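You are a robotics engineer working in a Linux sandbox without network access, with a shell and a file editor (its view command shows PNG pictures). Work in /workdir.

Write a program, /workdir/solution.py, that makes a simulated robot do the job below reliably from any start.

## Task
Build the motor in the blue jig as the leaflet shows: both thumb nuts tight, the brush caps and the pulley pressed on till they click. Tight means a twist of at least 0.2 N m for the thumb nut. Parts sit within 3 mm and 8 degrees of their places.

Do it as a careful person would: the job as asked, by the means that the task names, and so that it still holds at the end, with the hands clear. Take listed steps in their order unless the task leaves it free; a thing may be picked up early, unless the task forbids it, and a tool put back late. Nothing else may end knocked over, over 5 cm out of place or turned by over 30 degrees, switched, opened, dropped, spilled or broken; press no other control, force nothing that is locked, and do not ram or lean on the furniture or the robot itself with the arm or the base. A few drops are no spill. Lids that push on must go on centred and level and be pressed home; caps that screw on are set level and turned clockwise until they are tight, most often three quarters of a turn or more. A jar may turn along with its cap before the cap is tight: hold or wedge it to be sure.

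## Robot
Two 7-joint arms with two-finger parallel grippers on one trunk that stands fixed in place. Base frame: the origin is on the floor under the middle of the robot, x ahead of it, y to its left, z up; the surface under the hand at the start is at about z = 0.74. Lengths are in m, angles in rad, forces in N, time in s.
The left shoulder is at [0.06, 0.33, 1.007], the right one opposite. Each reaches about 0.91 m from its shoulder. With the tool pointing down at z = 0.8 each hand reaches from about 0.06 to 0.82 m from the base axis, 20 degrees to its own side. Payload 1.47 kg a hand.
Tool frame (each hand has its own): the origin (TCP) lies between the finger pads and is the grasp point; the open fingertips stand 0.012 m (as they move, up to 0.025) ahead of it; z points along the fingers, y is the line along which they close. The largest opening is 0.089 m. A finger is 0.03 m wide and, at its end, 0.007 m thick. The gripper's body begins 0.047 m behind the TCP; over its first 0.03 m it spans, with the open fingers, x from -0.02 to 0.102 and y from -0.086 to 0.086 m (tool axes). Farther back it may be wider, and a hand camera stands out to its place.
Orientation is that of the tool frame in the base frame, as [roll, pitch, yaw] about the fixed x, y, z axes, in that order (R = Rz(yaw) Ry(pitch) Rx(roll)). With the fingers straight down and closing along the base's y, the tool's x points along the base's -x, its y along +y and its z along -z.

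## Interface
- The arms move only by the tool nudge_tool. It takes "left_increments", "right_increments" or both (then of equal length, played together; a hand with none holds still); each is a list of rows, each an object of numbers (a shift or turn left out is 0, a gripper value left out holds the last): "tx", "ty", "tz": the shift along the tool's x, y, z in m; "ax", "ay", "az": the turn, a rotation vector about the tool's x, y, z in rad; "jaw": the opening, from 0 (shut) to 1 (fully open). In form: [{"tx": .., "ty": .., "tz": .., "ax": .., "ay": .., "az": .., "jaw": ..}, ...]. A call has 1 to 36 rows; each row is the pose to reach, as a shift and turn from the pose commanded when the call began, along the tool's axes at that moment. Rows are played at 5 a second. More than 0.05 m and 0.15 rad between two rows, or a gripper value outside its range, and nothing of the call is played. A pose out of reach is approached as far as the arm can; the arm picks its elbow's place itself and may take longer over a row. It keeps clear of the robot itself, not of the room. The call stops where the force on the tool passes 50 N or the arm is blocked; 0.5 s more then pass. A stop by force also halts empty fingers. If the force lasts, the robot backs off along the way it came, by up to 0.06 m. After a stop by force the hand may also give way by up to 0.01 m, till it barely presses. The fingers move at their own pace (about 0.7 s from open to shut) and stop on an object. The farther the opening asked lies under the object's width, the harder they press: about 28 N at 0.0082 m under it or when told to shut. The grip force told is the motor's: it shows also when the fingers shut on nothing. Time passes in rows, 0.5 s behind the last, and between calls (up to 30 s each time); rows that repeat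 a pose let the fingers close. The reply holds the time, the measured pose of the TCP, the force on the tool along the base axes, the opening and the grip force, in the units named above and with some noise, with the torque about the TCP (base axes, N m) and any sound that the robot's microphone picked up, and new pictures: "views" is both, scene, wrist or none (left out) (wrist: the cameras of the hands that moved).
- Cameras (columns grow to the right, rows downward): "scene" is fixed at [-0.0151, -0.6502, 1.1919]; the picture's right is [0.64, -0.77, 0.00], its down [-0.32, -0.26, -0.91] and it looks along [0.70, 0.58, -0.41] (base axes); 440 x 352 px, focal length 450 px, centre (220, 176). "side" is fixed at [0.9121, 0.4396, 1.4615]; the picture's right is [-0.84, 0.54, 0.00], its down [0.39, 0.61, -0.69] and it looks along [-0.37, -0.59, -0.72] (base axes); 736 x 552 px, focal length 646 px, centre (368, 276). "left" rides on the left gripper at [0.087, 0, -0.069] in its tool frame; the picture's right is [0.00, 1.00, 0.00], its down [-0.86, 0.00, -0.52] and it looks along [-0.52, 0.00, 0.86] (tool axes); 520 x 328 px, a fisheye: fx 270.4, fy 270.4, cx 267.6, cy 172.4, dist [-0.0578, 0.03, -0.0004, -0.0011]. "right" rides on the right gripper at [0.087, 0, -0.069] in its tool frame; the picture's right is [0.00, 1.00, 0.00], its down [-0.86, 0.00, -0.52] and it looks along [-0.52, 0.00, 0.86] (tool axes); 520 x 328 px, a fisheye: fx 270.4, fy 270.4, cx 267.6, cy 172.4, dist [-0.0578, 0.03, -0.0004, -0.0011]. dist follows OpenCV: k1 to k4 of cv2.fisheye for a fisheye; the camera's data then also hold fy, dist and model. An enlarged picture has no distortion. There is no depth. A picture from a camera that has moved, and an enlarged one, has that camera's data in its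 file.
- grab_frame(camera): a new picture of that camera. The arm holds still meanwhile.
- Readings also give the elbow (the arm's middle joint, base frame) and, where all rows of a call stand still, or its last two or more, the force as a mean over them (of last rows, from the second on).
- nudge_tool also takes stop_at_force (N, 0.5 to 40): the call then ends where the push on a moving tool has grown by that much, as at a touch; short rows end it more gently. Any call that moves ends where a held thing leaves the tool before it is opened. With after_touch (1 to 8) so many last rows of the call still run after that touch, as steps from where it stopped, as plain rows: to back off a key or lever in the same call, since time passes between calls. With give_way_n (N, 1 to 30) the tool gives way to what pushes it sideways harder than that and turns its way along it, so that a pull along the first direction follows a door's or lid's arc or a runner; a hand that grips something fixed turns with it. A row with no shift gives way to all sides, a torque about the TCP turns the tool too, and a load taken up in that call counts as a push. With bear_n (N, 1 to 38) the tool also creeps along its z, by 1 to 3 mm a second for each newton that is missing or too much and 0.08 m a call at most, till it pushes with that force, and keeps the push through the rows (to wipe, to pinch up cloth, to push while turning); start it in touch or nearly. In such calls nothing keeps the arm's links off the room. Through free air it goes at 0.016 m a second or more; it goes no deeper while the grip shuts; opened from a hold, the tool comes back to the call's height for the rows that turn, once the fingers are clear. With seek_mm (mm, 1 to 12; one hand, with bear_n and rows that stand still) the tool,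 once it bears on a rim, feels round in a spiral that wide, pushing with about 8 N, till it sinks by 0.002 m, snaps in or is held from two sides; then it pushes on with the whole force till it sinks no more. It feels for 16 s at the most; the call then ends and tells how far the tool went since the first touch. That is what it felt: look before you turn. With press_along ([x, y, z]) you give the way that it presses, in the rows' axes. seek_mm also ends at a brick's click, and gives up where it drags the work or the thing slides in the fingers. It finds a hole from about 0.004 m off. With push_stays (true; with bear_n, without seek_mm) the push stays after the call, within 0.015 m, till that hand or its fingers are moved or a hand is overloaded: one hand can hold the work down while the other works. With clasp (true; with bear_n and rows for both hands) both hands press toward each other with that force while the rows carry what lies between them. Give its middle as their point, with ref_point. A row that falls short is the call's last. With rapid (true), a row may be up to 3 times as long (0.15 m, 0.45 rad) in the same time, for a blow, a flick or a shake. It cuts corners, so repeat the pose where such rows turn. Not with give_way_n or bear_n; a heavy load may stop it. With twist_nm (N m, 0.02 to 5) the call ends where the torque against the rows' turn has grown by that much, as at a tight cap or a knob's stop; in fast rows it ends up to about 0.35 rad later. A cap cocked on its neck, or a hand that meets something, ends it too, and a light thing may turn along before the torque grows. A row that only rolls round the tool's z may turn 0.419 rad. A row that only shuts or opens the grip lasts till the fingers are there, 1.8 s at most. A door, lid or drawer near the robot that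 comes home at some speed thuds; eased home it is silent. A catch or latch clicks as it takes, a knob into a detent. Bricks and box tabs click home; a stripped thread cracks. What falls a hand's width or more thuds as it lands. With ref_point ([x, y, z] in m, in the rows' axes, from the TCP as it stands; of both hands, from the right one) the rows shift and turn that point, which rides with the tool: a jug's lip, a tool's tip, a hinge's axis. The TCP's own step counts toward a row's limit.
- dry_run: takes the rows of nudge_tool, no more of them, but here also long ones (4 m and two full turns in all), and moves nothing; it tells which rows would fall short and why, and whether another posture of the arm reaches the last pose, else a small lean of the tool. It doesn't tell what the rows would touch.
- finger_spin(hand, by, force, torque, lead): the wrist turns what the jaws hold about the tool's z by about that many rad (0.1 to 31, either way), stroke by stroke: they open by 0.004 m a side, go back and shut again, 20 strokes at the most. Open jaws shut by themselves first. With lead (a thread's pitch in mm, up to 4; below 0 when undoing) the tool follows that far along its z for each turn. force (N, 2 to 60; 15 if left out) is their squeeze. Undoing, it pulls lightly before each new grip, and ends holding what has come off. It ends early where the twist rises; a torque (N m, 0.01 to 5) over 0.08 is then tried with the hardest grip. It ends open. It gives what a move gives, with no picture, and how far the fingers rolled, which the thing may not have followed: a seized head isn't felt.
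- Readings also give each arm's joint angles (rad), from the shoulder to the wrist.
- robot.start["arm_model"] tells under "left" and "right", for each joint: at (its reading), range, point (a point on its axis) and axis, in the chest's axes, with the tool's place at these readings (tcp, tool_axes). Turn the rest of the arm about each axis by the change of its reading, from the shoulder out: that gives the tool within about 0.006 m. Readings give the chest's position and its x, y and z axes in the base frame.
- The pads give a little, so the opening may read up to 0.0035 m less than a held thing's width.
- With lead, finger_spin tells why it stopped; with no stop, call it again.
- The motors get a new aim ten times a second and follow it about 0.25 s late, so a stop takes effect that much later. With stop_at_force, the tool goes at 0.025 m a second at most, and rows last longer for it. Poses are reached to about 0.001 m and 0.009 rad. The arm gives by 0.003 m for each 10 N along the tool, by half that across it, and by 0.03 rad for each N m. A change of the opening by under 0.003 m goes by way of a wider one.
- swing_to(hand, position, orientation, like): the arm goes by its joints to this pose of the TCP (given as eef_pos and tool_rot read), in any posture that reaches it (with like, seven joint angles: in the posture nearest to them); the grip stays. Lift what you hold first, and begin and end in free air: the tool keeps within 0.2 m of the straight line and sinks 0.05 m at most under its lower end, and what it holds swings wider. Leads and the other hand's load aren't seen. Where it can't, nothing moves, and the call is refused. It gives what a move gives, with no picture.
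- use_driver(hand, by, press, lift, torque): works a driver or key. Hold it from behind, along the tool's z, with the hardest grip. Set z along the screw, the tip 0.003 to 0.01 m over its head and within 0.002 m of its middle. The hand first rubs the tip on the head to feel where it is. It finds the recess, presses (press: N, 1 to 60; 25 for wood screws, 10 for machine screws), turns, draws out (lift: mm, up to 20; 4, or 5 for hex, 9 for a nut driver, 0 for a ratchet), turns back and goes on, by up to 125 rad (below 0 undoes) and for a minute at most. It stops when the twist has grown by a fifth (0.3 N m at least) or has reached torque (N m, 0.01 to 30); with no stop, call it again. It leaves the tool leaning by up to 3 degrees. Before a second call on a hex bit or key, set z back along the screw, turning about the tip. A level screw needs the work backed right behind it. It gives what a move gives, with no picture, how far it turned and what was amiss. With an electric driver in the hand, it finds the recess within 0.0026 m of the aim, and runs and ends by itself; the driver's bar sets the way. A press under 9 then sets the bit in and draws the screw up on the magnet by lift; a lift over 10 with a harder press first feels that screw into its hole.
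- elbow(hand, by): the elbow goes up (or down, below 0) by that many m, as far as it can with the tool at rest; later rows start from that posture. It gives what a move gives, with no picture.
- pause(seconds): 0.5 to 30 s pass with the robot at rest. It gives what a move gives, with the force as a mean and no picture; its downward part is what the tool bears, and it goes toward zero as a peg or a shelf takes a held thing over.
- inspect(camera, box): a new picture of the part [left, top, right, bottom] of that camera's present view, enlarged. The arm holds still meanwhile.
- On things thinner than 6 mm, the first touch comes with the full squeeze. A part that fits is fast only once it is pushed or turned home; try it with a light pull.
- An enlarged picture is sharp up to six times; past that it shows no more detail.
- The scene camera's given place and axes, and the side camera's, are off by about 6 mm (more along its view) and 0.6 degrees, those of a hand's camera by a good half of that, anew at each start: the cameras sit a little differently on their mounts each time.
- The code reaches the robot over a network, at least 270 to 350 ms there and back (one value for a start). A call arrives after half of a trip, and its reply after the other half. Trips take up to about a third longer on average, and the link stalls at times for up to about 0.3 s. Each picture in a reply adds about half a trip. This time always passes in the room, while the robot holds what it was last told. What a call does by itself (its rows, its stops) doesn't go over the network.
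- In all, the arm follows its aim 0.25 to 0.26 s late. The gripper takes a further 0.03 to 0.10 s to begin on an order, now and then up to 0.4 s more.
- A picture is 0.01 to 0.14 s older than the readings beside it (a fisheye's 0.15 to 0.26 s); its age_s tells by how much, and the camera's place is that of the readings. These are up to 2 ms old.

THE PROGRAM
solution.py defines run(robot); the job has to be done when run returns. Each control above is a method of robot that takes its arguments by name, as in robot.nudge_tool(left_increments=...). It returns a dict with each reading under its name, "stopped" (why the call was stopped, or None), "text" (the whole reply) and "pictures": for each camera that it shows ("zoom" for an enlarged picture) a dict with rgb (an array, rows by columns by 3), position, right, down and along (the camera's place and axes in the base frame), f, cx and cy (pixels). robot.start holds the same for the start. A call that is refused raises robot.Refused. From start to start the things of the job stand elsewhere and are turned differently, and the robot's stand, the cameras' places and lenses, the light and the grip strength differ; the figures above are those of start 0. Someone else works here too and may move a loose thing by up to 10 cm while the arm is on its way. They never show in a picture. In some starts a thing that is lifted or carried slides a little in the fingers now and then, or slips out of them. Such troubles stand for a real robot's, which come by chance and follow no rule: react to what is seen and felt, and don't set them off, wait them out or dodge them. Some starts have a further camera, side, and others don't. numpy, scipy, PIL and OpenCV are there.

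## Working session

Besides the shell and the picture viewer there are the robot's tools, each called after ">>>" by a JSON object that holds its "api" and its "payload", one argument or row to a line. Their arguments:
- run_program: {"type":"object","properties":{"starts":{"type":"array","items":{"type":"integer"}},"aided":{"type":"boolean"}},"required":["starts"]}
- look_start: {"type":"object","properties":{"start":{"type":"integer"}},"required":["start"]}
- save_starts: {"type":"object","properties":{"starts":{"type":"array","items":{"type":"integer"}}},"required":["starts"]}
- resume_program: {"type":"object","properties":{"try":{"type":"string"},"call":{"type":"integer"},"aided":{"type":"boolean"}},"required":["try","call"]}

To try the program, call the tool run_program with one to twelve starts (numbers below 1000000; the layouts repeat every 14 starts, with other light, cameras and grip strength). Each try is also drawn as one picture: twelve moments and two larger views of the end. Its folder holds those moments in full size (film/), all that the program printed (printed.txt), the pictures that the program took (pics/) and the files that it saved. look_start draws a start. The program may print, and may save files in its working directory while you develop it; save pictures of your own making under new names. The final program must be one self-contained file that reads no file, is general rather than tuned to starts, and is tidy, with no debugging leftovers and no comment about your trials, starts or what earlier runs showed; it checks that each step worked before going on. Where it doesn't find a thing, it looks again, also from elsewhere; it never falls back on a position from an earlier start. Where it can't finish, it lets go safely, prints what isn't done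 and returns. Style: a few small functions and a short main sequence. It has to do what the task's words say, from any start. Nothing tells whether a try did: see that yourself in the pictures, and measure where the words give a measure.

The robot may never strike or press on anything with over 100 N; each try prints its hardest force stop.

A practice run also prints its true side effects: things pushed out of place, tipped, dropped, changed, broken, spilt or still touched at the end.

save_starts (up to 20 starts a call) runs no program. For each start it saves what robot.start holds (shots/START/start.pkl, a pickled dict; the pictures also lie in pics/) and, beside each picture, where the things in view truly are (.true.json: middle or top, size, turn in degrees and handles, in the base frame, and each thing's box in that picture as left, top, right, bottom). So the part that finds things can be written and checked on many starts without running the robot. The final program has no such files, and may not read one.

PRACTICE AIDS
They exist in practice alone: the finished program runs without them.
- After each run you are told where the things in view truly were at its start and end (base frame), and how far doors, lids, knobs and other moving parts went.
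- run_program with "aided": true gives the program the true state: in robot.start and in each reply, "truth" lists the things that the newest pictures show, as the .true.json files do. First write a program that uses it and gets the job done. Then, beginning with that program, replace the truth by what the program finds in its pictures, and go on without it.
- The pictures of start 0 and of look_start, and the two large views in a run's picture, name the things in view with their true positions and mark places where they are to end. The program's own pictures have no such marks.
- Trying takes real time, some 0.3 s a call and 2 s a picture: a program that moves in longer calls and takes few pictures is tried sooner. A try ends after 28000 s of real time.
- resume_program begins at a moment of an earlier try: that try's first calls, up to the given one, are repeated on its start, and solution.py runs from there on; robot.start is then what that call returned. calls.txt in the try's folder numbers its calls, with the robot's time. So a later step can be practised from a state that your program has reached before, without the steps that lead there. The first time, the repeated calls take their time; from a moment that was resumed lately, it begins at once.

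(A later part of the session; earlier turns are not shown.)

```bash
cd /workdir && cat src/h_work.py; cat build.py dev.py x_drop.py lg.sh
```

```text
# ---------------------------------------------------------------- the work

TIGHT, AMPLY_TIGHT = 0.205, 0.24
GRIP_PRESS, TIP_PRESS = 20.0, 38.0


def plan_stopover(bench, things, seat, *without):
    """A plan that takes one of the things to where it can be gripped for the seat: upright if it can, else lying."""
    kind, relief, targets = seat.kind, bench.relief(*without), [seat]
    toppled = [thing for thing in things if not thing.upright]
    for attitude in [None] + [attitude for attitude in kind.toppled if toppled and abs(attitude[2, 2]) < 0.5]:
        onward = [(plan.cost, stop) for stop in bench.stopovers(kind, attitude)
                  if (plan := plan_move(bench.hands, relief, Thing(kind, stop.place), targets))]
        onward.sort(key=lambda hit: hit[0])
        for leeway in (1.5, 6):
            stops = [stop for cost, stop in onward if cost < onward[0][0] + leeway]
            if plan := bench.plan(things if attitude is None else toppled, stops, *without):
                return plan
        if attitude is None:
            targets += stops[:2]
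    return None


def plan_clearing(bench):
    """A plan for a thing that stands on the jig, or so near it that the growing motor would hinder taking it."""
    order = [seat.kind for seat in LEAFLET]
    for thing in bench.loose:
        if thing.kind in order[1:] and apart(thing.place, bench.motor) < 130:
            stage, stops = order.index(thing.kind), bench.stopovers(thing.kind)
            then = [Thing(seat.kind, bench.motor @ seat.place) for seat in LEAFLET[:stage]]
            then += [other for other in bench.things(thing) if other.kind in order[stage:] + [JIG, SOCKET]]
            late = plan_move(bench.hands, Relief(bench.corner, bench.ground, then), thing, stops)
            if covers(bench.jig, thing.middle) or not late or late.cost > 7:
                early = bench.plan([thing], stops)
                if early and (covers(bench.jig, thing.middle) or not late or early.cost < late.cost - 3):
                    return early
    return None


def next_move(bench, seat):
    """What to move for this seat: the part itself, there or to a stopover, or first a thing that is in the way."""
    if not any(thing.kind is seat.kind for thing in bench.loose):
        bench.find_parts([seat.kind])
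    things = [thing for thing in bench.loose if thing.kind is seat.kind]
    things = [thing for thing in things if covers(bench.jig, thing.middle)] or things
    if plan := (not bench.built and plan_clearing(bench)) or bench.plan(things, [seat]) or plan_stopover(bench, things, seat):
        return plan
    for other in bench.loose:
        if other.kind not in (seat.kind, SOCKET) and min(apart(other.place, end.place) for end in things + [seat]) < 130:
            if bench.plan(things, [seat], other) or plan_stopover(bench, things, seat, other):
                if plan := bench.plan([other], bench.stopovers(other.kind)):
                    return plan
    return None


def pick(bench, plan):
    """Takes the thing after a close look, and measures how it lies in the fingers."""
    hand, thing, kind = plan.hand, plan.thing, plan.thing.kind
    thing.place, tool, hand.origin = plan.start, plan.start @ plan.grip, None
    fingertips = carry(tool, gripper_points(plan.width, plan.width))[:, 2].min()
    above = carry(thing.place, kind.corners)[:, 2].max() + 8 - fingertips
    bench.travel(hand, backed_off(tool, above), plan.width + PICK_GAP)
    bench.loose.remove(thing)
    view = hand.look(thing.middle, kind.size + 8)
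    place, support = fit([view], *thing, ON_TABLE, (5, 1.2, 0.5), bench.around(thing))
    log('  sight', support, short(inv(plan.start) @ place))  #dev
    if support < 0.5:
        bench.not_there.append(thing)
        raise Trouble(f"the {kind.name} is not where it was")
    thing.place, tool = place, place @ plan.grip
    blocked = hand.play(hand.way([backed_off(tool, above - 4), tool], 5), stop_at_force=5)
    log('  at', short(inv(tool) @ hand.tool))  #dev
    if not blocked and hand.is_at(tool):
        hand.set_opening(0)
    if abs(hand.opening - plan.width + 0.5) > 3:
        hand.mishaps.append(tool)
        hand.set_opening(plan.width + PICK_GAP)
        raise Trouble(f"the fingers did not get the {kind.name}")
    view = hand.look(thing.middle, kind.size + 4)
    place, support = fit([view], *thing, ON_TABLE, (2, 0.6), bench.around(thing))
    hand.load, hand.origin = Thing(kind, inv(view.tool) @ place), Seat(kind, place)
    log('  held', hand.opening, support, short(plan.grip @ hand.load.place))  #dev
    hand.move(raised(hand.aim, 20), step=8)


def check_load(bench, hand):
    """Follows a slide of the load in the fingers."""
    kind, held = hand.load
    view = hand.look(carry(hand.tool @ held, kind.middle), kind.size + 8)
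    before = view.tool @ held
    place, support = fit([view], kind, before, ON_TABLE, (1.2, 0.5))
    slides = np.array([[*view.tool[:3, 0], 0, 0, 0], [*view.tool[:3, 2], 0, 0, 0], [0, 0, 0, *view.tool[:3, 1]]])
    slid, better = max((fit([view], kind, fit([view], kind, before, slides, spans)[0], np.eye(6), (0.5,))
                        for spans in ((2, 0.7), (10, 3, 1))), key=lambda hit: hit[1])
    log('  load', support, short(inv(before) @ place), 'slid', better, short(inv(before) @ slid))  #dev
    if better > support + 0.1 or apart(place, before) > 0.7:
        place, support = slid, better
    if support < 0.55:
        place, support = max((place, support), fit([view], kind, before, ON_TABLE, (8, 2, 0.6)), key=lambda hit: hit[1])
        log('  wide', support, short(inv(before) @ place))  #dev
    if support < 0.4:
        raise Trouble(f"the {kind.name} is not seen well in the fingers")
    hand.load.place = inv(view.tool) @ place


def take_aim(bench, hand, seat):
    """Hovers beside the seat and looks at the load and the guide. Returns how far off the guide stands."""
    tool = seat.place @ inv(hand.load.place)
    aside = pose(yaw=heading_and_lean(tool)[0])[:3, 0] * (seat.kind.radius + 15 if seat.guide else 0)
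    bench.travel(hand, bench.aloft(hand, pose(*-aside) @ tool))
    check_load(bench, hand)
    if not seat.guide:
        return np.zeros(2)
    expected = raised(seat.place, seat.entry)
    view = hand.look(expected[:3, 3], seat.guide.size + 4)
    screens = [thing for thing in bench.things() if thing.kind is TOP_BELL and seat.guide is not BOX_TOP]
    place, support = fit([view], seat.guide, expected, SHIFTS[:2], (4, 1.2, 0.5),
                         screens + [Thing(seat.kind, view.tool @ hand.load.place)])
    log('  guide', seat.guide.name, support, (place - expected)[:2, 3])  #dev
    return (place - expected)[:2, 3] * (support > 0.4)


def lower(bench, hand, seat, offset):
    """Lowers the load to its seat, feeling for the way in where it is held up. Tells whether it got there."""
    tool = seat.place @ inv(hand.load.place)

    def at(height):
        # The shaft leans in its bush, and is drawn upright on the way down.
        share = np.interp(height / seat.entry, [0.4, 0.8], [0, 1]) if seat.guide is SHAFT_TIP else 1.0
        return pose(*share * offset, height) @ tool

    if not hand.move(bench.aloft(hand, at(seat.entry)), at(seat.entry + 5), step=30):
        return False
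    for may_seek in (True, True, False):
        heights = [hand.aim[2, 3] - tool[2, 3] - 1.5]
        while heights[-1] > seat.short - 2:
            wary = heights[-1] > seat.entry - 3 or heights[-1] < seat.short + 7
            heights.append(heights[-1] - 1.5 - (0 if wary else seat.entry / 32))
        hand.play([at(height) for height in heights[-36:]], stop_at_force=6)
        left = hand.tool[2, 3] - tool[2, 3]
        log('  down', left, (hand.tool - at(left))[:2, 3], hand.force)  #dev
        if left < seat.short + 1.5 or not seat.entry:
            return True
        if may_seek:
            hand.play([hand.aim] * 3, bear_n=12, seek_mm=3, press_along=(-hand.aim[2, :3]).tolist())
            log('  seek', hand.tool[2, 3] - tool[2, 3], hand.force)  #dev
            if hand.tool[2, 3] - tool[2, 3] > left - 1.5:
                return False
            hand.play([at(hand.tool[2, 3] - tool[2, 3])] * 2)
    return False


def press(hand, depth, force):
    """Pushes down by a depth and by what the arm gives under the force, then eases off."""
    start = hand.tool[2, 3]  #dev
    hand.play([raised(hand.aim, -way) for way in np.arange(1.5, depth + 0.3 * force + 2, 1.5)], stop_at_force=force)
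    log('  pressed', hand.tool[2, 3] - start + depth, hand.force, hand.clicked)  #dev
    hand.play([raised(hand.aim, hand.tool[2, 3] - hand.aim[2, 3])])


def let_go(hand):
    """Opens the fingers and lifts them clear of the part."""
    (kind, held), hand.load = hand.load, None
    clear = carry(hand.tool @ held, kind.corners)[:, 2].max() + 8 - carry(hand.tool, cloud(hand))[:, 2].min()
    hand.play([hand.aim] * 2 + hand.way([raised(hand.aim, clear)], 10), hand.opening + RELEASE_GAP + 1)


def set_down(bench, hand, seat):
    """Brings the load to the seat and lets go of it; what must click is pressed till it does."""
    if not any(lower(bench, hand, seat, take_aim(bench, hand, seat)) for _ in range(3)):
        raise Trouble(f"the {seat.kind.name} does not go in")
    if seat.snaps and not hand.clicked:
        press(hand, (hand.tool @ hand.load.place - seat.place)[2, 3], GRIP_PRESS)
    let_go(hand)
    if seat.snaps and not hand.clicked:
        hand.set_opening(0)
        press(hand, carry(hand.tool, cloud(hand))[:, 2].min() - seat.place[2, 3] - seat.kind.height, TIP_PRESS)
    if not seat.in_motor:
        bench.loose.append(Thing(seat.kind, seat.place))


def set_aside(bench, hand):
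    """Puts the load down where there is room, else where it came from."""
    kind, held = hand.load
    seats = look_alikes(bench.stopovers(kind)) + [hand.origin]
    seat = best_stance(hand, bench.relief(), seats[::-1], inv(held), round(hand.opening), RELEASE_GAP)[1]
    set_down(bench, hand, seat)


def screw_tight(bench, nut):
    """Runs the nut down its stud, stroke by stroke with the hardest grip. Tells whether the twist showed it tight."""
    width = NUT.holds[0].width
    point = carry(nut, [0, 0, tip_length(width) - 3])
    hand = bench.hand_for(point)
    bench.travel(hand, hand.upright_at(point), width + PICK_GAP)
    turned = 0.0
    # Fingers that slip before they have twist to spare settle for the twist that is asked.
    for twist_nm in [AMPLY_TIGHT] * 11 + [TIGHT] * 12:
        hand.roll(WRIST_RANGE, width + 7)
        stopped = hand.roll(-WRIST_RANGE, 0, twist_nm=twist_nm)
        turned += WRIST_RANGE - hand.wrist
        if turned > 34 or stopped: log('  stroke', twist_nm, turned, hand.squeeze, hand.torque[2], hand.force, hand.tool[:3, 3] - point)  #dev
        if tight := bool(stopped) and turned > 9 * PI:
            break
    hand.set_opening(width + PICK_GAP)
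    return tight


def recover(bench, plan, seat):
    """After a move has failed: empties the hand, and looks where things are now.

    Returns the part's pose if it turns out to sit at the seat.
    """
    hand, kind, point = plan.hand, plan.thing.kind, plan.hand.tool[:3, 3]
    if hand.load:
        set_aside(bench, hand)
    fallen = hand.origin and kind in bench.missing() and bench.find_fallen(kind, point)
    if bench.built:
        bench.view_motor(bench.built)
    else:
        bench.motor = raised(bench.jig.place, JIG.height)
    if fallen and fallen.matches(seat.filled(bench.motor), 3, 0.1) and (hand.clicked or not seat.snaps):
        bench.view_motor(bench.built + [seat])
        return fallen.place
    if fallen:
        bench.loose.append(fallen)
    else:
        bench.find_parts([kind], point)
    return None


def bring_part(bench, seat):
    """Moves things till a part is seen to sit at this seat of the motor. Returns its pose."""
    unfinished, searches = None, 0
    for _ in range(12):
        try:
            if unfinished and (place := recover(bench, unfinished, seat)) is not None:
                return place
            unfinished = plan = next_move(bench, replace(seat, place=bench.motor @ seat.place))
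            if not plan:
                if (searches := searches + 1) > 1:
                    break
                bench.loose = [thing for thing in bench.loose if thing.kind is not seat.kind]
                raise Trouble(f"no {seat.kind.name} was found that a hand can bring to its place")
            log('STEP', plan.thing.kind.name, plan.hand.name, plan.cost, 'grip', short(plan.grip)[[0, 2, 4, 5]], 'from', short(plan.start).round(), 'to', short(plan.goal.place).round(), 'real', round(_tm.time() - _T0))  #dev
            pick(bench, plan)
            set_down(bench, plan.hand, plan.goal)
            if plan.goal.in_motor:
                return bench.check_seat(seat)
            unfinished = None
        except Trouble as trouble:
            print(f"Looking again, as {trouble}.")
            log('TROUBLE', trouble)  #dev
    raise Trouble(f"the {seat.kind.name} did not get to its place")


def fit_part(bench, seat):
    """One step of the leaflet. Returns what is amiss with the fitted part, if anything."""
    for hand in bench.hands:
        hand.clicked = False
    place = bring_part(bench, seat)
    bench.built.append(seat)
    if seat.snaps and not any(hand.clicked for hand in bench.hands):
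        return [f"a {seat.kind.name} has not clicked"]
    if seat.kind is NUT and not screw_tight(bench, place):
        return ["a thumb nut has not come tight"]
    return []


def clear_hands(bench):
    if bench.hand:
        if bench.hand.load:
            set_aside(bench, bench.hand)
        bench.park(bench.hand)


def run(robot):
    robot = Spy(robot)  #dev
    bench, amiss = Bench(robot), []
    try:
        bench.find_jig()
        bench.find_parts(PARTS)
        for seat in LEAFLET:
            keep(bench)  #dev
            amiss += fit_part(bench, seat)
    except (Trouble, robot.Refused) as trouble:
        amiss += [str(trouble), "still to be fitted: " + ", ".join(seat.kind.name for seat in LEAFLET[len(bench.built):])]
    except Exception: log(_tb.format_exc()); amiss.append('CRASH')  #dev
    try:
        clear_hands(bench)
    except (Trouble, robot.Refused) as trouble:
        amiss.append(f"the hands are not clear, as {trouble}")
    print(f"Not done: {'; '.join(amiss)}." if amiss else "The motor is built.")
    log('real', _tm.time() - _T0)  #dev
import sys,glob
# build.py [extra files...] : concatenates src/*.py and extras into solution.py; lib.py = src + dev
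src=''.join(open(f).read() for f in sorted(glob.glob('src/*.py')))
open('lib.py','w').write(src+open('dev.py').read())
if len(sys.argv)>1:
    if sys.argv[1]=='final': open('solution.py','w').write(''.join(l for l in src.splitlines(True) if not l.rstrip().endswith('#dev')).rstrip()+'\n')
    else: open('solution.py','w').write(src+open('dev.py').read()+''.join(open(f).read() for f in sys.argv[1:]))
# ---- development hooks
import traceback as _tb, pickle as _pk, time as _tm, builtins as _bi, os as _os, warnings as _wa
_wa.filterwarnings("ignore",message="Gimbal")
np.set_printoptions(precision=2,suppress=True,linewidth=170)
_LIVE=__name__=='<run_path>'
_f=open('out.txt','a') if _LIVE else None
_T0=_tm.time(); _S=dict(calls=0,t=0,views=0)
def log(*a): _bi.print('[%d c%d v%d]'%(_S['t'],_S['calls'],_S['views']-1),*[round(float(x),2) if isinstance(x,(float,np.floating)) else x for x in a],file=_f,flush=True)
def short(T): return np.r_[T[:3,3],np.degrees(Rotation.from_matrix(T[:3,:3]).as_euler('xyz'))].round(2)
if _LIVE:
    _vi=View.__init__
    def _vinit(s,picture,camera,tool=None,opening=0.0):
        _vi(s,picture,camera,tool,opening)
        q=dict(picture); q['rgb']=cv2.imencode('.jpg',np.ascontiguousarray(picture['rgb'][...,::-1]),[1,98,cv2.IMWRITE_JPEG_SAMPLING_FACTOR,cv2.IMWRITE_JPEG_SAMPLING_FACTOR_444])[1]
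        with open('views.pkl','ab') as g: _pk.dump((q,camera,tool,opening),g)
        s.n=_S['views']; _S['views']+=1
    View.__init__=_vinit
class Spy:
    def __init__(s,r): s._r=r; s.start=r.start; s.Refused=r.Refused
    def __getattr__(s,n):
        f=getattr(s._r,n)
        def g(**k):
            try: r=f(**k)
            except s.Refused as e: log('REFUSED',n,str(e)); raise
            _S['calls']+=1; _S['t']=r.get('time',_S['t'])
            ex=[l for l in r['text'].split('\n') if not l.startswith(('left_','right_','chest','time')) and 'joints allow' not in l and 'times; it has' not in l]
            if (ex and n not in('grab_frame','inspect')) or r.get('stopped'): log('   >',n,ex,'STOPPED:'+str(r['stopped']) if r.get('stopped') else '')
            if r.get('truth'): _S['truth']=r['truth']
            return r
        return g
def keep(b):
    th=lambda L:[(t.kind.name,t.place) for t in L]
    _pk.dump(dict(mounts=[(h.mount,h.given_mount) for h in b.hands],jig=b.jig.place,motor=b.motor,built=len(b.built),seen=th(b.ever_seen),hand=b.hand.name,loose=th(b.loose),corner=b.corner,ground=cv2.imencode('.png',np.uint16(np.rint(b.ground-b.table)))[1]),open('state%d.pkl'%_S['calls'],'wb'))

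# ---- development: the first steps only, each with one part let go on the way
_STEPS=5; _DROP=range(5)
_run0,_pick0=run,pick
def run(robot):
    global pick
    rng=np.random.default_rng(int(robot.start['pictures']['scene']['rgb'].sum())); D=dict(left=None,done=set())
    del LEAFLET[_STEPS:]
    def pick(b,p):
        D['left']=None; _pick0(b,p); n=len(b.built)
        if n in _DROP and n not in D['done'] and p.goal.in_motor and p.thing.upright:
            D['done'].add(n); D.update(left=int(rng.integers(2,32)),w=p.width,calls=0)
    class R:
        start,Refused=robot.start,robot.Refused
        def __getattr__(s,n): return getattr(robot,n)
        def nudge_tool(s,**k):
            key=[q for q in k if q.endswith('increments')][0]; rows=k[key]
            if D['left'] is not None and len(k)==1:
                D['calls']+=1
                if D['left']<len(rows) or D['calls']>=2:
                    i=min(D['left'],len(rows)-2,32); D['left']=None
                    k[key]=rows[:i]+[dict(r,jaw=min(1,(D['w']+14)/88.7)) for r in rows[i:i+2]]+[dict(rows[i+1],jaw=0)]*2
                    log('DROP row',i,'of',len(rows),'call',D['calls'])
                else: D['left']-=len(rows)
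            return robot.nudge_tool(**k)
    _run0(R())
#!/bin/bash
# compact log
grep -v ' found \| cand ' $1/out.txt | sed -E 's/ +/ /g; s/\[ /[/g; s/ \]/]/g' | sed -E 's/the commanded pose is now the measured one//g; s/STOPPED:.*//; s/> nudge_tool //; s/ \((left|right) hand\)//; s/the force on the tool changed by as much as was asked.*/F/; s/the torque grew by the amount asked.*/T/; s/the (left|right) tool went since the first touch/went/; s/it sank and bears again, or is held from two sides/sank/; s/stopped in row/row/'
```

```bash
cd /workdir && python3 build.py x_none.py && cat ld.py && ls runs | tail -20; bash lg.sh runs/016_start29 | cut -c1-220 | head -90
```

```text
import pickle,glob,numpy as np,cv2,sys
from PIL import Image
def run_dir(n): return sorted(glob.glob('runs/%03d_*'%n))[0] if n>=0 else sorted(glob.glob('runs/*'))[n]
def load(n): return pickle.load(open(run_dir(n)+'/log.pkl','rb'))
def tile(ims,out='v/a.png',cols=4,scale=1,labels=None):
    ims=[cv2.resize(np.ascontiguousarray(i),None,fx=scale,fy=scale,interpolation=cv2.INTER_AREA if scale<1 else cv2.INTER_CUBIC) for i in ims]
    h=max(i.shape[0] for i in ims);w=max(i.shape[1] for i in ims); cols=min(cols,len(ims))
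    M=np.zeros((h*((len(ims)+cols-1)//cols),w*cols,3),np.uint8)
    for k,i in enumerate(ims):
        if i.ndim==2: i=np.dstack([i]*3)
        if labels: cv2.putText(i,str(labels[k]),(3,14),0,0.5,(255,255,0),1,cv2.LINE_AA)
        M[(k//cols)*h:(k//cols)*h+i.shape[0],(k%cols)*w:(k%cols)*w+i.shape[1]]=i
    Image.fromarray(M).save(out)
np.set_printoptions(precision=4,suppress=True,linewidth=160)
def ray(p,uv):
    q=(np.atleast_2d(uv)-[p['cx'],p['cy']])/p['f']
    if p.get('model')=='fisheye':
        td=np.hypot(*q.T); t=td.copy(); k=p['dist']
        for _ in range(10): t=td/(1+k[0]*t**2+k[1]*t**4+k[2]*t**6+k[3]*t**8)
        c=np.c_[q*(np.sin(t)/td)[:,None],np.cos(t)]
    else: c=np.c_[q,np.ones(len(q))]
    return c@np.array([p['right'],p['down'],p['along']])
def onz(p,uv,z):
    d=ray(p,np.array(uv,float)); return p['position']+d*((z-p['position'][2])/d[:,2])[:,None]
def views(d):
    import lib
    out=[]
    with open(d+'/views.pkl','rb') as f:
        while True:
            try: q,c,t,o=pickle.load(f)
            except EOFError: break
            out.append((q,c,t,o))
    class L:
        def __len__(s): return len(out)
        def __getitem__(s,i):
            if isinstance(i,slice): return [s[k] for k in range(len(out))[i]]
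            q,c,t,o=out[i]; v=lib.View(dict(q,rgb=cv2.imdecode(q['rgb'],1)[...,::-1]),c,t,o); v.n=i; return v
    return L()
def u8(a): return np.ascontiguousarray(np.clip(a,0,255).astype(np.uint8))
def draw(v,items,others=(),zoom=1,crop=None,gamma=1):
    import lib
    im=cv2.resize(u8(255*(v.rgb/255)**gamma),None,fx=zoom,fy=zoom,interpolation=cv2.INTER_CUBIC); allp=[]
    for k,(kind,T) in enumerate(items):
        X,n=lib.outline(v,kind,T,others); uv=(v.project(lib.carry(T,X))+.5)*zoom-.5; allp.append(uv)
        for u in uv: cv2.circle(im,tuple(np.rint(u*16).astype(int)),10,(255,0,255),-1,cv2.LINE_AA,4)
    if crop:
        c=np.vstack(allp); c=(c.min(0)+c.max(0))/2; im=cv2.getRectSubPix(im,(crop,crop),tuple(map(float,c)))
    return im
def sdir(s): return ('runs/008_start%d' if s in(0,1,7) else 'runs/009_start%d')%s
010_start13
010_start2
010_start6
010_start8
011_start9
012_start14
012_start15
012_start17
012_start21
012_start24
012_start26
013_start26
014_start26
015_start26
016_start29
016_start30
016_start32
016_start33
016_start35
016_start36
[0 c0 v1] jig [(np.float64(0.2681487792218107), array([562., -44., 747.]))]
[14 c6 v3] jig [(np.float64(0.3131924640040726), array([562., -44., 747.]))]
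[75 c36 v17] jig [563.94 -44.62 739.61 0. 0. 90.08]
[141 c77 v37] missing ['studded end bell', 'top end bell', 'field ring', 'stud sleeve', 'oil ring', 'thumb nut', 'bronze bush', 'brush cartridge', 'brush cap', 'thrust collar', 'thick washer', 'pulley', 'armature', 'sock
[141 c77 v37] STEP armature left 2.52 grip [0. 82.49 0. 0.] from [535. -48. 750. 0. 0. -45.] to [698. 220. 752. 0. 0. -15.] real 147
[168 c80 v38] sight 0.89 [0.89 0.8 0. 0. 0. 0.]
[173 c81 v38] at [0.54 0.03 -0.1 0.03 0. -0.08]
[174 c83 v39] held 19.8 0.76 [-0.24 0.51 -0.21 -0.06 -0.03 -0.2]
[181 c86 v40] load 0.83 [-0.02 -0. 0. -0. 0. -0.] slid 0.93 [-0.19 -0.59 0.27 -0.39 0.43 -0.]
[181 c87 v41] guide socket 0.98 [0.92 -0.53]
[188 c89 v41] down -2.9 [0.44 0.26] [-0.2 -0.1 -2.4]
[192 c90 v41] STEP studded end bell right 1.28 grip [46. 112.68 0. 90.] from [428. 32. 740. 0. 0. -168.] to [564. -45. 750. 0. 0. -90.] real 179
[201 c93 v42] sight 0.87 [-0.2 0.39 0. 0. 0. -0.13]
[204 c94 v42] at [-0.1 -0.18 0.29 0.09 0.06 -0.24]
[206 c96 v43] held 5.4 0.84 [0.35 0.21 0.17 -0.03 -0.02 -0.12]
[208 c97 v43] DROP row 16 of 21 call 1
[214 c98 v43] ['heard: thud'] 
[214 c98 v43] TROUBLE the studded end bell slipped out of the fingers
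[228 c106 v47] fallen 0.0 None
[241 c114 v51] missing ['studded end bell']
[312 c156 v71] missing ['studded end bell']
[388 c193 v89] missing ['studded end bell']
[474 c234 v109] missing ['studded end bell']
[551 c271 v127] missing ['studded end bell']
[638 c312 v147] missing ['studded end bell']
[718 c349 v165] missing ['studded end bell']
[741 c350 v165] real 770.5
```

```bash
cd /workdir && ls runs/016_start29 runs/016_start29/film | head -50; for s in 30 32 33 35 36; do echo "=== $s"; bash lg.sh runs/016_start$s | grep -E 'STEP|TROUBLE|DROP|fallen|lean|sits|heard|missing' | cut -c1-170 | tail -n +2; done
```

```text
runs/016_start29:
calls.txt
film
film.png
out.txt
pics
printed.txt
solution.py
state77.pkl
views.pkl

runs/016_start29/film:
00_0s.png
01_30s.png
02_65s.png
03_93s.png
04_117s.png
05_166s.png
06_220s.png
07_277s.png
08_351s.png
09_463s.png
10_617s.png
11_742s.png
=== 30
[128 c74 v35] STEP studded end bell right 1.18 grip [46. 112.68 0. 90.] from [424. 87. 740. 0. 0. -68.] to [564. -95. 750. 0. 0. -90.] real 151
[167 c84 v38] DROP row 7 of 9 call 2
[243 c99 v40] TROUBLE the studded end bell does not go in
[280 c118 v46] missing []
[280 c118 v46] STEP studded end bell right 1.18 grip [46. 112.68 0. 90.] from [425. 87. 740. 0. 0. -68.] to [564. -95. 750. 0. 0. -90.] real 286
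[335 c137 v50] sits 0.82 [0.01 0.12 0.03]
[335 c137 v50] STEP bronze bush right 0.71 grip [0. 36.26 0. 0.] from [516. -183. 740. 0. 0. 15.] to [565. -96. 758. 0. 0. 59.] real 344
[345 c143 v52] DROP row 7 of 16 call 1
[348 c144 v52] ['heard: thud'] 
[348 c144 v52] TROUBLE the bronze bush slipped out of the fingers
[362 c152 v56] lean bronze bush 0 0.91 [483.5 -124.19 758.65 -179.89 -0.47 180.]
[362 c152 v56] lean bronze bush 0 0.8 [484.29 -124.06 732.4 0.78 -3.69 0.01]
[362 c152 v56] lean bronze bush 0 0.59 [474.45 -124.37 739.54 -2.07 77.55 2.53]
[362 c152 v56] lean bronze bush 40 0.41 [672.35 -229.73 759.15 -6.22 7.61 -0.97]
[362 c152 v56] lean bronze bush 40 0.3 [669.56 -224.31 789.92 176.6 88.07 10.59]
[362 c152 v56] lean bronze bush 40 0.3 [649.09 -233.24 793.51 -172.73 78.77 -130.04]
[362 c152 v56] lean bronze bush 10 0.9 [483.5 -124.21 758.67 -179.97 -0.53 179.99]
[362 c152 v56] lean bronze bush 10 0.55 [487.85 -135.64 744.7 25.49 82.32 138.37]
[362 c152 v56] lean bronze bush 10 0.55 [476.79 -114.59 744.72 -30.04 80.91 -86.62]
[362 c152 v56] fallen 0.91 [483.5 -124.19 758.65 -179.89 -0.47 180.]
[390 c154 v57] STEP bronze bush right 1.64 grip [0. 36.26 0. 0.] from [688. -231. 740. 0. 0. 15.] to [563. -96. 758. 0. 0. 60.] real 422
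[397 c156 v58] TROUBLE the bronze bush is not where it was
[415 c166 v63] missing ['bronze bush']
[415 c166 v63] STEP bronze bush right 2.1 grip [0. 36.26 0. 0.] from [727. -265. 740. 0. 0. 0.] to [565. -95. 758. 0. 0. 59.] real 451
[451 c180 v67] sits 0.75 [0.27 -0.56 0.]
[451 c180 v67] STEP oil ring right 2.4 grip [0. 26.02 0. 0.] from [540. 18. 740. 0. 0. 75.] to [564. -95. 760. 0. 0. 46.] real 483
[465 c188 v70] DROP row 4 of 6 call 2
[469 c189 v70] TROUBLE the oil ring slipped out of the fingers
[483 c197 v74] lean oil ring 0 0.81 [577.49 -96.29 752.98 4.01 75.87 -179.28]
[483 c197 v74] lean oil ring 0 0.0 [580.23 -92.31 740.86 0. 0. 0.]
[483 c197 v74] lean oil ring 100 0.46 [659.97 -72.46 843.1 -2.8 32.18 -5.63]
[483 c197 v74] lean oil ring 100 0.36 [657.94 -67.63 869.13 -172.23 87.11 74.16]
[483 c197 v74] lean oil ring 20 0.74 [564.89 -95.57 761.03 0.09 -2.29 -0.02]
[483 c197 v74] lean oil ring 20 0.62 [555.48 -91.88 772.75 -168.54 56.26 -141.79]
[483 c197 v74] fallen 0.81 [577.49 -96.29 752.98 4.01 75.87 -179.28]
[591 c243 v95] missing ['oil ring']
[591 c243 v95] STEP oil ring left 4.79 grip [6.03 28.26 -10. 0.] from [779. 217. 740. 0. 0. -15.] to [416. 101. 740. 0. 0. -30.] real 639
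[637 c257 v98] STEP oil ring right 2.18 grip [0. 26.02 0. 0.] from [416. 101. 740. 0. 0. 45.] to [564. -96. 760. 0. 0. 45.] real 673
[669 c271 v102] sits 0.41 [-2.92 3.66 0.]
[675 c273 v103] sits 0.42 [1.82 3.05 -0.]
[675 c273 v103] TROUBLE the oil ring is not seen at its place
[694 c282 v107] lean oil ring 0 0.0 [575.38 -89.09 740.68 0. 0. 0.]
[694 c282 v107] lean oil ring 0 0.0 [575.85 -120.23 738.31 0. 0. 0.]
[694 c282 v107] lean oil ring 20 0.43 [570.27 -96.75 767.83 6.04 5.56 0.38]
[694 c282 v107] lean oil ring 20 0.45 [555.97 -87.16 782.1 -88.8 85.35 -149.68]
[694 c282 v107] lean oil ring 20 0.53 [556.58 -84.96 753.47 6.44 -28.02 -2.66]
[694 c282 v107] lean oil ring 30 0.61 [562.94 -96.42 768.48 -0.34 -1.64 0.01]
[694 c282 v107] lean oil ring 30 0.36 [558.82 -134.36 780.29 164.41 77.53 -2.09]
[694 c282 v107] fallen 0.61 [562.94 -96.42 768.48 -0.34 -1.64 0.01]
[711 c284 v108] STEP oil ring right 3.53 grip [0. 26.02 0. 0.] from [563. -96. 768. -1. -1. 45.] to [564. -95. 760. 0. 0. 45.] real 745
[747 c299 v112] sits 0.4 [-3.21 2.8 0.]
[753 c301 v113] sits 0.45 [1.31 2.76 -0.]
[753 c301 v113] TROUBLE the oil ring is not seen at its place
[765 c309 v117] lean oil ring 0 0.0 [576.21 -88.29 740.69 0. 0. 0.]
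[765 c309 v117] lean oil ring 0 0.5 [579.51 -94.03 763.06 4.98 84.93 179.26]
[765 c309 v117] lean oil ring 20 0.57 [560.5 -98.4 775.33 -177.22 41.52 -150.94]
[765 c309 v117] lean oil ring 20 0.42 [568.18 -91.92 758.8 -9.39 36.79 -5.95]
[765 c309 v117] lean oil ring 30 0.66 [563.61 -96.8 768.84 0.45 -1.42 -0.01]
[765 c309 v117] lean oil ring 30 0.49 [554.59 -101.01 785.54 -172.44 67.12 169.73]
[765 c309 v117] fallen 0.66 [563.61 -96.8 768.84 0.45 -1.42 -0.01]
[781 c311 v118] STEP oil ring right 3.39 grip [0. 26.02 0. 0.] from [564. -97. 769. -1. -1. 45.] to [564. -96. 760. 0. 0. 45.] real 815
[810 c325 v122] sits 0.54 [0.35 -1.24 -0.]
[810 c325 v122] STEP field ring left 2.14 grip [0. 41.2 0. 0.] from [589. 91. 740. 0. 0. -30.] to [565. -95. 762. 0. 0. -60.] real 842
[831 c333 v124] DROP row 6 of 14 call 1
[835 c334 v124] ['heard: thud'] 
[835 c334 v124] TROUBLE the field ring slipped out of the fingers
[866 c346 v128] lean field ring 0 0.32 [607.83 -132.93 777.14 -175.39 78.99 -27.39]
[866 c346 v128] lean field ring 0 0.24 [465.99 -111.39 802.68 -173.02 35.58 139.71]
[866 c346 v128] fallen 0.32 [607.83 -132.93 777.14 -175.39 78.99 -27.39]
[897 c358 v133] missing ['field ring']
[961 c399 v153] missing ['field ring']
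[1022 c436 v171] missing ['field ring']
[1086 c477 v191] missing ['field ring']
[1147 c514 v209] missing ['field ring']
[1215 c555 v229] missing ['field ring']
[1275 c592 v247] missing ['field ring']
=== 32
[122 c71 v35] STEP studded end bell left 0.93 grip [-46. 112.68 0. 90.] from [394. 242. 740. 0. 0. -91.] to [564. 6. 750. 0. 0. -90.] real 147
[157 c79 v38] DROP row 2 of 9 call 2
[160 c80 v38] ['heard: thud'] 
[160 c80 v38] TROUBLE the studded end bell slipped out of the fingers
[183 c90 v42] lean studded end bell 0 0.52 [509.08 -10.88 771.95 107.42 0.06 -68.79]
[183 c90 v42] lean studded end bell 0 0.73 [508.57 -10.99 772.14 104.58 1.01 -68.51]
[183 c90 v42] lean studded end bell 0 0.21 [559.63 149.16 744.08 -5.33 -0.57 58.98]
[183 c90 v42] lean studded end bell 40 0.21 [509.24 -9.9 770.87 -1.94 6.1 104.54]
[183 c90 v42] fallen 0.73 [508.57 -10.99 772.14 104.58 1.01 -68.51]
[276 c131 v62] missing ['studded end bell']
[350 c168 v80] missing ['studded end bell']
=== 33
[127 c73 v35] STEP armature left 2.25 grip [0. 82.49 0. 0.] from [579. 44. 750. 0. 0. -30.] to [698. 320. 752. 0. 0. 0.] real 159
[178 c86 v39] STEP studded end bell left 0.79 grip [-46. 112.68 0. 90.] from [380. 237. 740. 0. 0. -19.] to [564. 55. 750. 0. 0. -90.] real 191
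[190 c92 v41] DROP row 2 of 20 call 1
[193 c93 v41] TROUBLE the studded end bell slipped out of the fingers
[206 c101 v45] lean studded end bell 0 0.84 [358.16 248.83 739.93 -0.06 0.08 163.84]
[206 c101 v45] lean studded end bell 0 0.25 [354.75 269.82 786.72 178.93 72.75 73.06]
[206 c101 v45] lean studded end bell 0 0.24 [367.42 257.46 768.25 86.99 -0.27 -35.86]
[206 c101 v45] lean studded end bell 20 0.84 [358.14 248.83 739.96 -0.06 0.09 163.83]
[206 c101 v45] lean studded end bell 20 0.21 [352.03 271.08 783.47 95.15 3.37 7.73]
[206 c101 v45] lean studded end bell 20 0.24 [348.77 268.87 765.86 107. 39.93 11.37]
[206 c101 v45] lean studded end bell 10 0.84 [358.14 248.83 739.96 -0.05 0.09 163.83]
[206 c101 v45] lean studded end bell 10 0.22 [351.82 264.48 756.65 109.94 2.67 9.51]
[206 c101 v45] lean studded end bell 10 0.26 [341.27 264.57 786.88 -117.73 68.47 -154.63]
[206 c101 v45] fallen 0.84 [358.14 248.83 739.96 -0.05 0.09 163.83]
[206 c101 v45] STEP studded end bell left 0.8 grip [-46. 112.68 0. 90.] from [358. 249. 740. 0. -0. -16.] to [564. 55. 750. 0. 0. -90.] real 261
[266 c114 v49] sits 0.79 [-0.01 0.12 0.01]
[266 c114 v49] STEP bronze bush left 0.76 grip [0. 36.26 0. 0.] from [422. 57. 740. 0. 0. -30.] to [565. 55. 758. 0. 0. -60.] real 306
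[280 c122 v52] DROP row 7 of 9 call 2
[285 c123 v52] TROUBLE the bronze bush slipped out of the fingers
[286 c124 v52] TROUBLE the left hand was row 3: the held thing left the tool; 
[316 c136 v56] lean bronze bush 30 0.57 [564.23 50.41 785.51 169.96 7.56 179.21]
[316 c136 v56] lean bronze bush 30 0.5 [554.27 60.3 776.18 -11.98 72.92 -52.01]
[316 c136 v56] lean bronze bush 30 0.78 [563.89 55.62 764.42 17.08 8.84 2.08]
[316 c136 v56] lean bronze bush 100 0.2 [601.59 136.78 850.03 84.68 85.67 -52.85]
[316 c136 v56] lean bronze bush 100 0.26 [650.5 134.99 851.24 -21.33 68.9 -170.7]
[316 c136 v56] lean bronze bush 100 0.24 [578.95 135.45 849.93 0.24 54.29 9.01]
[316 c136 v56] fallen 0.78 [563.89 55.62 764.42 17.08 8.84 2.08]
[333 c138 v57] STEP bronze bush left 7.5 grip [-3.33 40.42 -30. 0.] from [564. 56. 764. 1. 19. -59.] to [564. 54. 758. 0. 0. -0.] real 379
[364 c151 v61] sits 0.79 [-0.49 0.17 -0.]
[364 c151 v61] STEP oil ring left 2.05 grip [0. 26.02 0. 0.] from [555. 239. 740. 0. 0. -15.] to [565. 56. 760. 0. 0. -45.] real 412
[380 c159 v64] DROP row 6 of 8 call 2
[384 c160 v64] TROUBLE the oil ring slipped out of the fingers
[425 c177 v68] lean oil ring 0 0.63 [571.83 56.95 758.71 158.75 53.58 166.71]
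[425 c177 v68] lean oil ring 0 0.0 [577.32 47.43 740.26 -2.86 2.78 -0.32]
[425 c177 v68] lean oil ring 0 0.0 [582.59 62.95 740.7 -3.23 6.44 -0.18]
[425 c177 v68] lean oil ring 30 0.47 [570.83 54.1 765.56 14.51 0.3 0.03]
[425 c177 v68] lean oil ring 30 0.51 [563.01 54.97 777.56 4.71 66.45 -19.66]
[425 c177 v68] lean oil ring 30 0.23 [613.69 139.56 770.35 -6.5 -5.01 0.49]
[425 c177 v68] lean oil ring 90 0.36 [663.33 60.57 860.14 -173.12 80.69 -92.61]
[425 c177 v68] lean oil ring 90 0.23 [690.23 1. 822.36 7.44 -16.75 0.03]
[425 c177 v68] lean oil ring 90 0.24 [679.15 81.56 835.72 24.86 -25.37 -6.99]
[425 c177 v68] fallen 0.63 [571.83 56.95 758.71 158.75 53.58 166.71]
[526 c220 v89] missing ['oil ring']
[526 c220 v89] STEP oil ring left 2.45 grip [0. 26.02 0. 0.] from [624. 170. 740. 0. 0. -15.] to [563. 55. 760. 0. 0. -45.] real 589
[573 c237 v93] sits 0.28 [3.6 4.05 0.]
[579 c239 v94] sits 0.3 [1.77 1.74 -0.]
[579 c239 v94] TROUBLE the oil ring is not seen at its place
[603 c249 v98] lean oil ring 0 0.0 [573.5 78.54 737.61 0. 0. 0.]
[603 c249 v98] lean oil ring 0 0.0 [574.24 48.11 740.35 0. 0. 0.]
[603 c249 v98] lean oil ring 100 0.31 [636.31 35.77 870.42 117.25 84.1 92.05]
[603 c249 v98] lean oil ring 100 0.18 [664.54 38.58 834.9 12.77 5.09 0.29]
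[603 c249 v98] lean oil ring 30 0.62 [562.81 55.96 767.82 -0.14 -1.04 0.]
[603 c249 v98] fallen 0.62 [562.81 55.96 767.82 -0.14 -1.04 0.]
[620 c251 v99] STEP oil ring left 3.65 grip [0. 26.02 0. 0.] from [563. 56. 768. 1. -1. -45.] to [564. 55. 760. 0. 0. -45.] real 688
[650 c265 v103] sits 0.3 [1.76 3.31 0.]
[656 c267 v104] sits 0.36 [-2.6 1.17 -0.]
[656 c267 v104] TROUBLE the oil ring is not seen at its place
[680 c277 v108] lean oil ring 0 0.0 [574.19 48.07 740.81 0. 0. 0.]
[680 c277 v108] lean oil ring 0 0.0 [578.7 77.75 736.97 0. 0. 0.]
[680 c277 v108] lean oil ring 100 0.28 [638.8 33.72 867.94 27.97 77.13 -3.75]
[680 c277 v108] lean oil ring 100 0.21 [654.88 22.84 847.27 5.9 -1.24 -0.02]
[680 c277 v108] lean oil ring 30 0.61 [563.29 54.55 767.9 0.19 -0.79 -0.]
[680 c277 v108] fallen 0.61 [563.29 54.55 767.9 0.19 -0.79 -0.]
[693 c279 v109] STEP oil ring left 3.59 grip [0. 26.02 0. 0.] from [563. 55. 768. 1. -0. -45.] to [564. 55. 760. 0. 0. -45.] real 760
[723 c293 v113] sits 0.28 [3.42 3.54 0.]
[728 c295 v114] sits 0.3 [4.1 -0.65 0.]
[728 c295 v114] TROUBLE the oil ring is not seen at its place
[741 c303 v118] lean oil ring 20 0.42 [571.35 46.45 761.22 -8.38 25.77 1.75]
[741 c303 v118] lean oil ring 20 0.49 [562.22 55.65 771.47 171.18 53.55 143.25]
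[741 c303 v118] lean oil ring 30 0.6 [563. 56.01 768.77 -0.19 -2.22 -0.01]
[741 c303 v118] lean oil ring 30 0.45 [551.7 67.43 794.49 177.42 77.9 89.14]
[741 c303 v118] fallen 0.6 [563. 56.01 768.77 -0.19 -2.22 -0.01]
[754 c305 v119] STEP oil ring left 3.73 grip [0. 26.02 0. 0.] from [563. 56. 769. 1. -2. -45.] to [563. 54. 760. 0. 0. -45.] real 824
[782 c318 v123] sits 0.51 [0.23 -1.11 -0.]
[782 c318 v123] STEP field ring left 0.66 grip [0. 41.2 0. 0.] from [336. 131. 740. 0. 0. -30.] to [564. 55. 762. 0. 0. -60.] real 852
[794 c324 v125] DROP row 13 of 15 call 1
[799 c325 v125] ['heard: thud'] 
[799 c325 v125] TROUBLE the field ring slipped out of the fingers
[827 c336 v129] lean field ring 0 0.4 [564.67 65.99 745.31 -5.71 4.2 -0.2]
[827 c336 v129] lean field ring 0 0.54 [560.45 52.23 760.8 -3.51 2.46 -0.12]
[827 c336 v129] lean field ring 20 0.72 [562.49 55.24 762.18 -0.13 -0.09 0.]
[827 c336 v129] lean field ring 20 0.44 [547.8 37.99 808.79 -178.67 40.91 -117.34]
[827 c336 v129] lean field ring 20 0.51 [562.87 56.72 756.13 -1.81 1.36 -133.93]
[827 c336 v129] lean field ring 10 0.73 [562.55 55.23 762.16 -0.16 -0.12 -0.]
[827 c336 v129] lean field ring 10 0.45 [588.36 26.39 762.52 9.42 47.26 141.48]
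[827 c336 v129] lean field ring 10 0.44 [535.62 38.78 784.17 175.16 87.26 -149.44]
[827 c336 v129] fallen 0.73 [562.55 55.23 762.16 -0.16 -0.12 -0.]
[854 c340 v131] STEP armature left 2.09 grip [0. 82.49 0. 0.] from [698. 320. 752. 0. 0. 0.] to [562. 55. 760. 0. 0. -45.] real 925
[871 c347 v133] DROP row 9 of 17 call 1
[876 c348 v133] ['heard: thud'] 
[876 c348 v133] TROUBLE the armature slipped out of the fingers
[892 c357 v137] lean armature 0 0.76 [706.35 136.07 756.86 3.88 89.57 -97.34]
[892 c357 v137] lean armature 0 0.44 [684.93 67.18 760.68 146.28 84.56 -145.49]
[892 c357 v137] lean armature 0 0.33 [543.83 83.96 761.31 123.58 86.59 92.24]
[892 c357 v137] lean armature 40 0.38 [556.34 121.89 791.27 -178.54 85.16 92.6]
[892 c357 v137] lean armature 40 0.3 [555.55 56.08 762.75 -2.7 -1.23 0.02]
[892 c357 v137] lean armature 40 0.33 [538.38 96.12 802.85 -178.97 75.39 143.06]
[892 c357 v137] lean armature 30 0.7 [706.67 136.05 757.54 158.55 89.12 56.9]
[892 c357 v137] lean armature 30 0.36 [556.52 120.14 788.41 -5.25 89.78 -94.39]
[892 c357 v137] lean armature 30 0.59 [693.61 67.44 756.64 -53.41 88.26 26.96]
[892 c357 v137] fallen 0.76 [706.35 136.07 756.86 3.88 89.57 -97.34]
[919 c359 v138] STEP armature right 9.36 grip [-13.31 85.05 -50. 0.] from [706. 136. 757. 4. 90. -97.] to [563. 55. 760. 0. 0. 0.] real 998
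[959 c373 v142] sits 0.89 [0.98 0.28 0.]
=== 35
[133 c74 v35] STEP studded end bell right 1.85 grip [-46. 112.68 0. 90.] from [551. 42. 740. 0. 0. -12.] to [564. -95. 750. 0. 0. -90.] real 143
[172 c82 v37] DROP row 7 of 21 call 1
[175 c83 v37] ['heard: thud'] 
[175 c83 v37] TROUBLE the studded end bell slipped out of the fingers
[196 c92 v41] lean studded end bell 0 0.84 [527.36 29.18 739.84 0.05 0.2 154.11]
[196 c92 v41] lean studded end bell 0 0.24 [515.87 12.92 763.19 110.01 1.85 128.66]
[196 c92 v41] lean studded end bell 0 0.21 [525.05 15.15 775.12 89.31 5.72 135.57]
[196 c92 v41] lean studded end bell 20 0.84 [527.35 29.18 739.84 0.05 0.19 154.12]
[196 c92 v41] lean studded end bell 20 0.23 [530.91 34.58 768.44 90.16 13.35 -43.9]
[196 c92 v41] lean studded end bell 20 0.21 [506.73 36.53 776.15 108.02 21.57 34.16]
[196 c92 v41] lean studded end bell 10 0.84 [527.35 29.18 739.84 0.05 0.19 154.12]
[196 c92 v41] lean studded end bell 10 0.22 [516.37 14.65 766.06 101.88 -7.37 125.94]
[196 c92 v41] lean studded end bell 10 0.26 [530.12 39.44 758.08 81.07 34.38 -24.94]
[196 c92 v41] fallen 0.84 [527.35 29.18 739.84 0.05 0.19 154.12]
[196 c92 v41] STEP studded end bell right 1.74 grip [-46. 112.68 0. 90.] from [527. 29. 740. -0. -0. -26.] to [564. -95. 750. 0. 0. -90.] real 227
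[260 c106 v45] sits 0.79 [0.09 0.06 0.06]
[260 c106 v45] STEP bronze bush right 0.68 grip [0. 36.26 0. 0.] from [473. -117. 740. 0. 0. 15.] to [565. -95. 758. 0. 0. 60.] real 279
[270 c112 v47] DROP row 10 of 16 call 1
[275 c113 v47] ['heard: thud'] 
[275 c113 v47] TROUBLE the bronze bush slipped out of the fingers
[289 c121 v51] lean bronze bush 0 0.51 [573.46 -92.96 766.14 171.44 68.83 -175.44]
[289 c121 v51] lean bronze bush 0 0.0 [584.59 -86.88 737.15 0. 0. 0.]
[289 c121 v51] lean bronze bush 0 0.0 [582.62 -93.74 741.19 3.66 72.87 82.17]
[289 c121 v51] lean bronze bush 70 0.39 [660.77 -104.06 825.26 168.47 8.74 179.09]
[289 c121 v51] lean bronze bush 70 0.26 [680.22 -91.45 813.41 -178.08 79.44 -91.44]
[289 c121 v51] lean bronze bush 70 0.25 [661.46 -85.66 820.37 46.82 75.76 55.3]
[289 c121 v51] lean bronze bush 80 0.36 [654.74 -115.19 834.51 162.01 77.97 -92.9]
[289 c121 v51] lean bronze bush 80 0.35 [645.69 -87.82 828.59 69.97 83.82 3.17]
[289 c121 v51] lean bronze bush 80 0.25 [663.41 -121.4 841.84 177.8 2.24 179.91]
[289 c121 v51] fallen 0.51 [573.46 -92.96 766.14 171.44 68.83 -175.44]
[397 c164 v72] missing ['bronze bush']
[464 c201 v90] missing ['bronze bush']
[464 c201 v90] STEP bronze bush left 2.08 grip [0. 36.26 0. 0.] from [616. 166. 740. 0. 0. -15.] to [564. -94. 758. 0. 0. -60.] real 518
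[603 c238 v95] TROUBLE the bronze bush does not go in
[633 c252 v100] lean bronze bush 0 0.0 [580.31 -85.36 743.97 9.2 -2.42 -0.13]
[633 c252 v100] lean bronze bush 0 0.58 [575.65 -93.33 758.21 -57.55 88.91 -63.9]
[633 c252 v100] lean bronze bush 0 0.5 [589.43 -80.79 747.58 1.84 71.97 -72.51]
[633 c252 v100] lean bronze bush 90 0.36 [654.19 -115.63 834.56 165.49 71.28 -91.53]
[633 c252 v100] lean bronze bush 90 0.28 [640.57 -96.4 836.63 -38.06 68.71 -85.7]
[633 c252 v100] lean bronze bush 90 0.27 [655.74 -108.81 827.93 1.26 -6.1 -0.12]
[633 c252 v100] lean bronze bush 80 0.38 [659.82 -89.57 827.8 0.94 73.99 -96.77]
[633 c252 v100] lean bronze bush 80 0.34 [654.9 -114.77 833.27 160.51 77.26 -90.89]
[633 c252 v100] lean bronze bush 80 0.3 [680.52 -87.31 837.4 169.6 -7.1 -179.55]
[633 c252 v100] fallen 0.58 [575.65 -93.33 758.21 -57.55 88.91 -63.9]
=== 36
[125 c71 v35] STEP studded end bell right 1.16 grip [46. 112.68 0. 90.] from [535. 14. 740. 0. 0. -128.] to [564. -145. 750. 0. 0. -90.] real 146
[161 c80 v38] DROP row 1 of 9 call 2
[164 c81 v38] TROUBLE the studded end bell slipped out of the fingers
[179 c89 v42] lean studded end bell 0 0.31 [598.93 -76.34 790.38 -99.64 85.65 -123.12]
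[179 c89 v42] fallen 0.31 [598.93 -76.34 790.38 -99.64 85.65 -123.12]
[195 c97 v46] missing ['studded end bell']
[270 c138 v66] missing ['studded end bell', 'brush cartridge']
[345 c175 v84] missing ['studded end bell']
[430 c216 v104] missing ['studded end bell']
[505 c253 v122] missing ['studded end bell']
[592 c294 v142] missing ['studded end bell']
[667 c331 v160] missing ['studded end bell']
```

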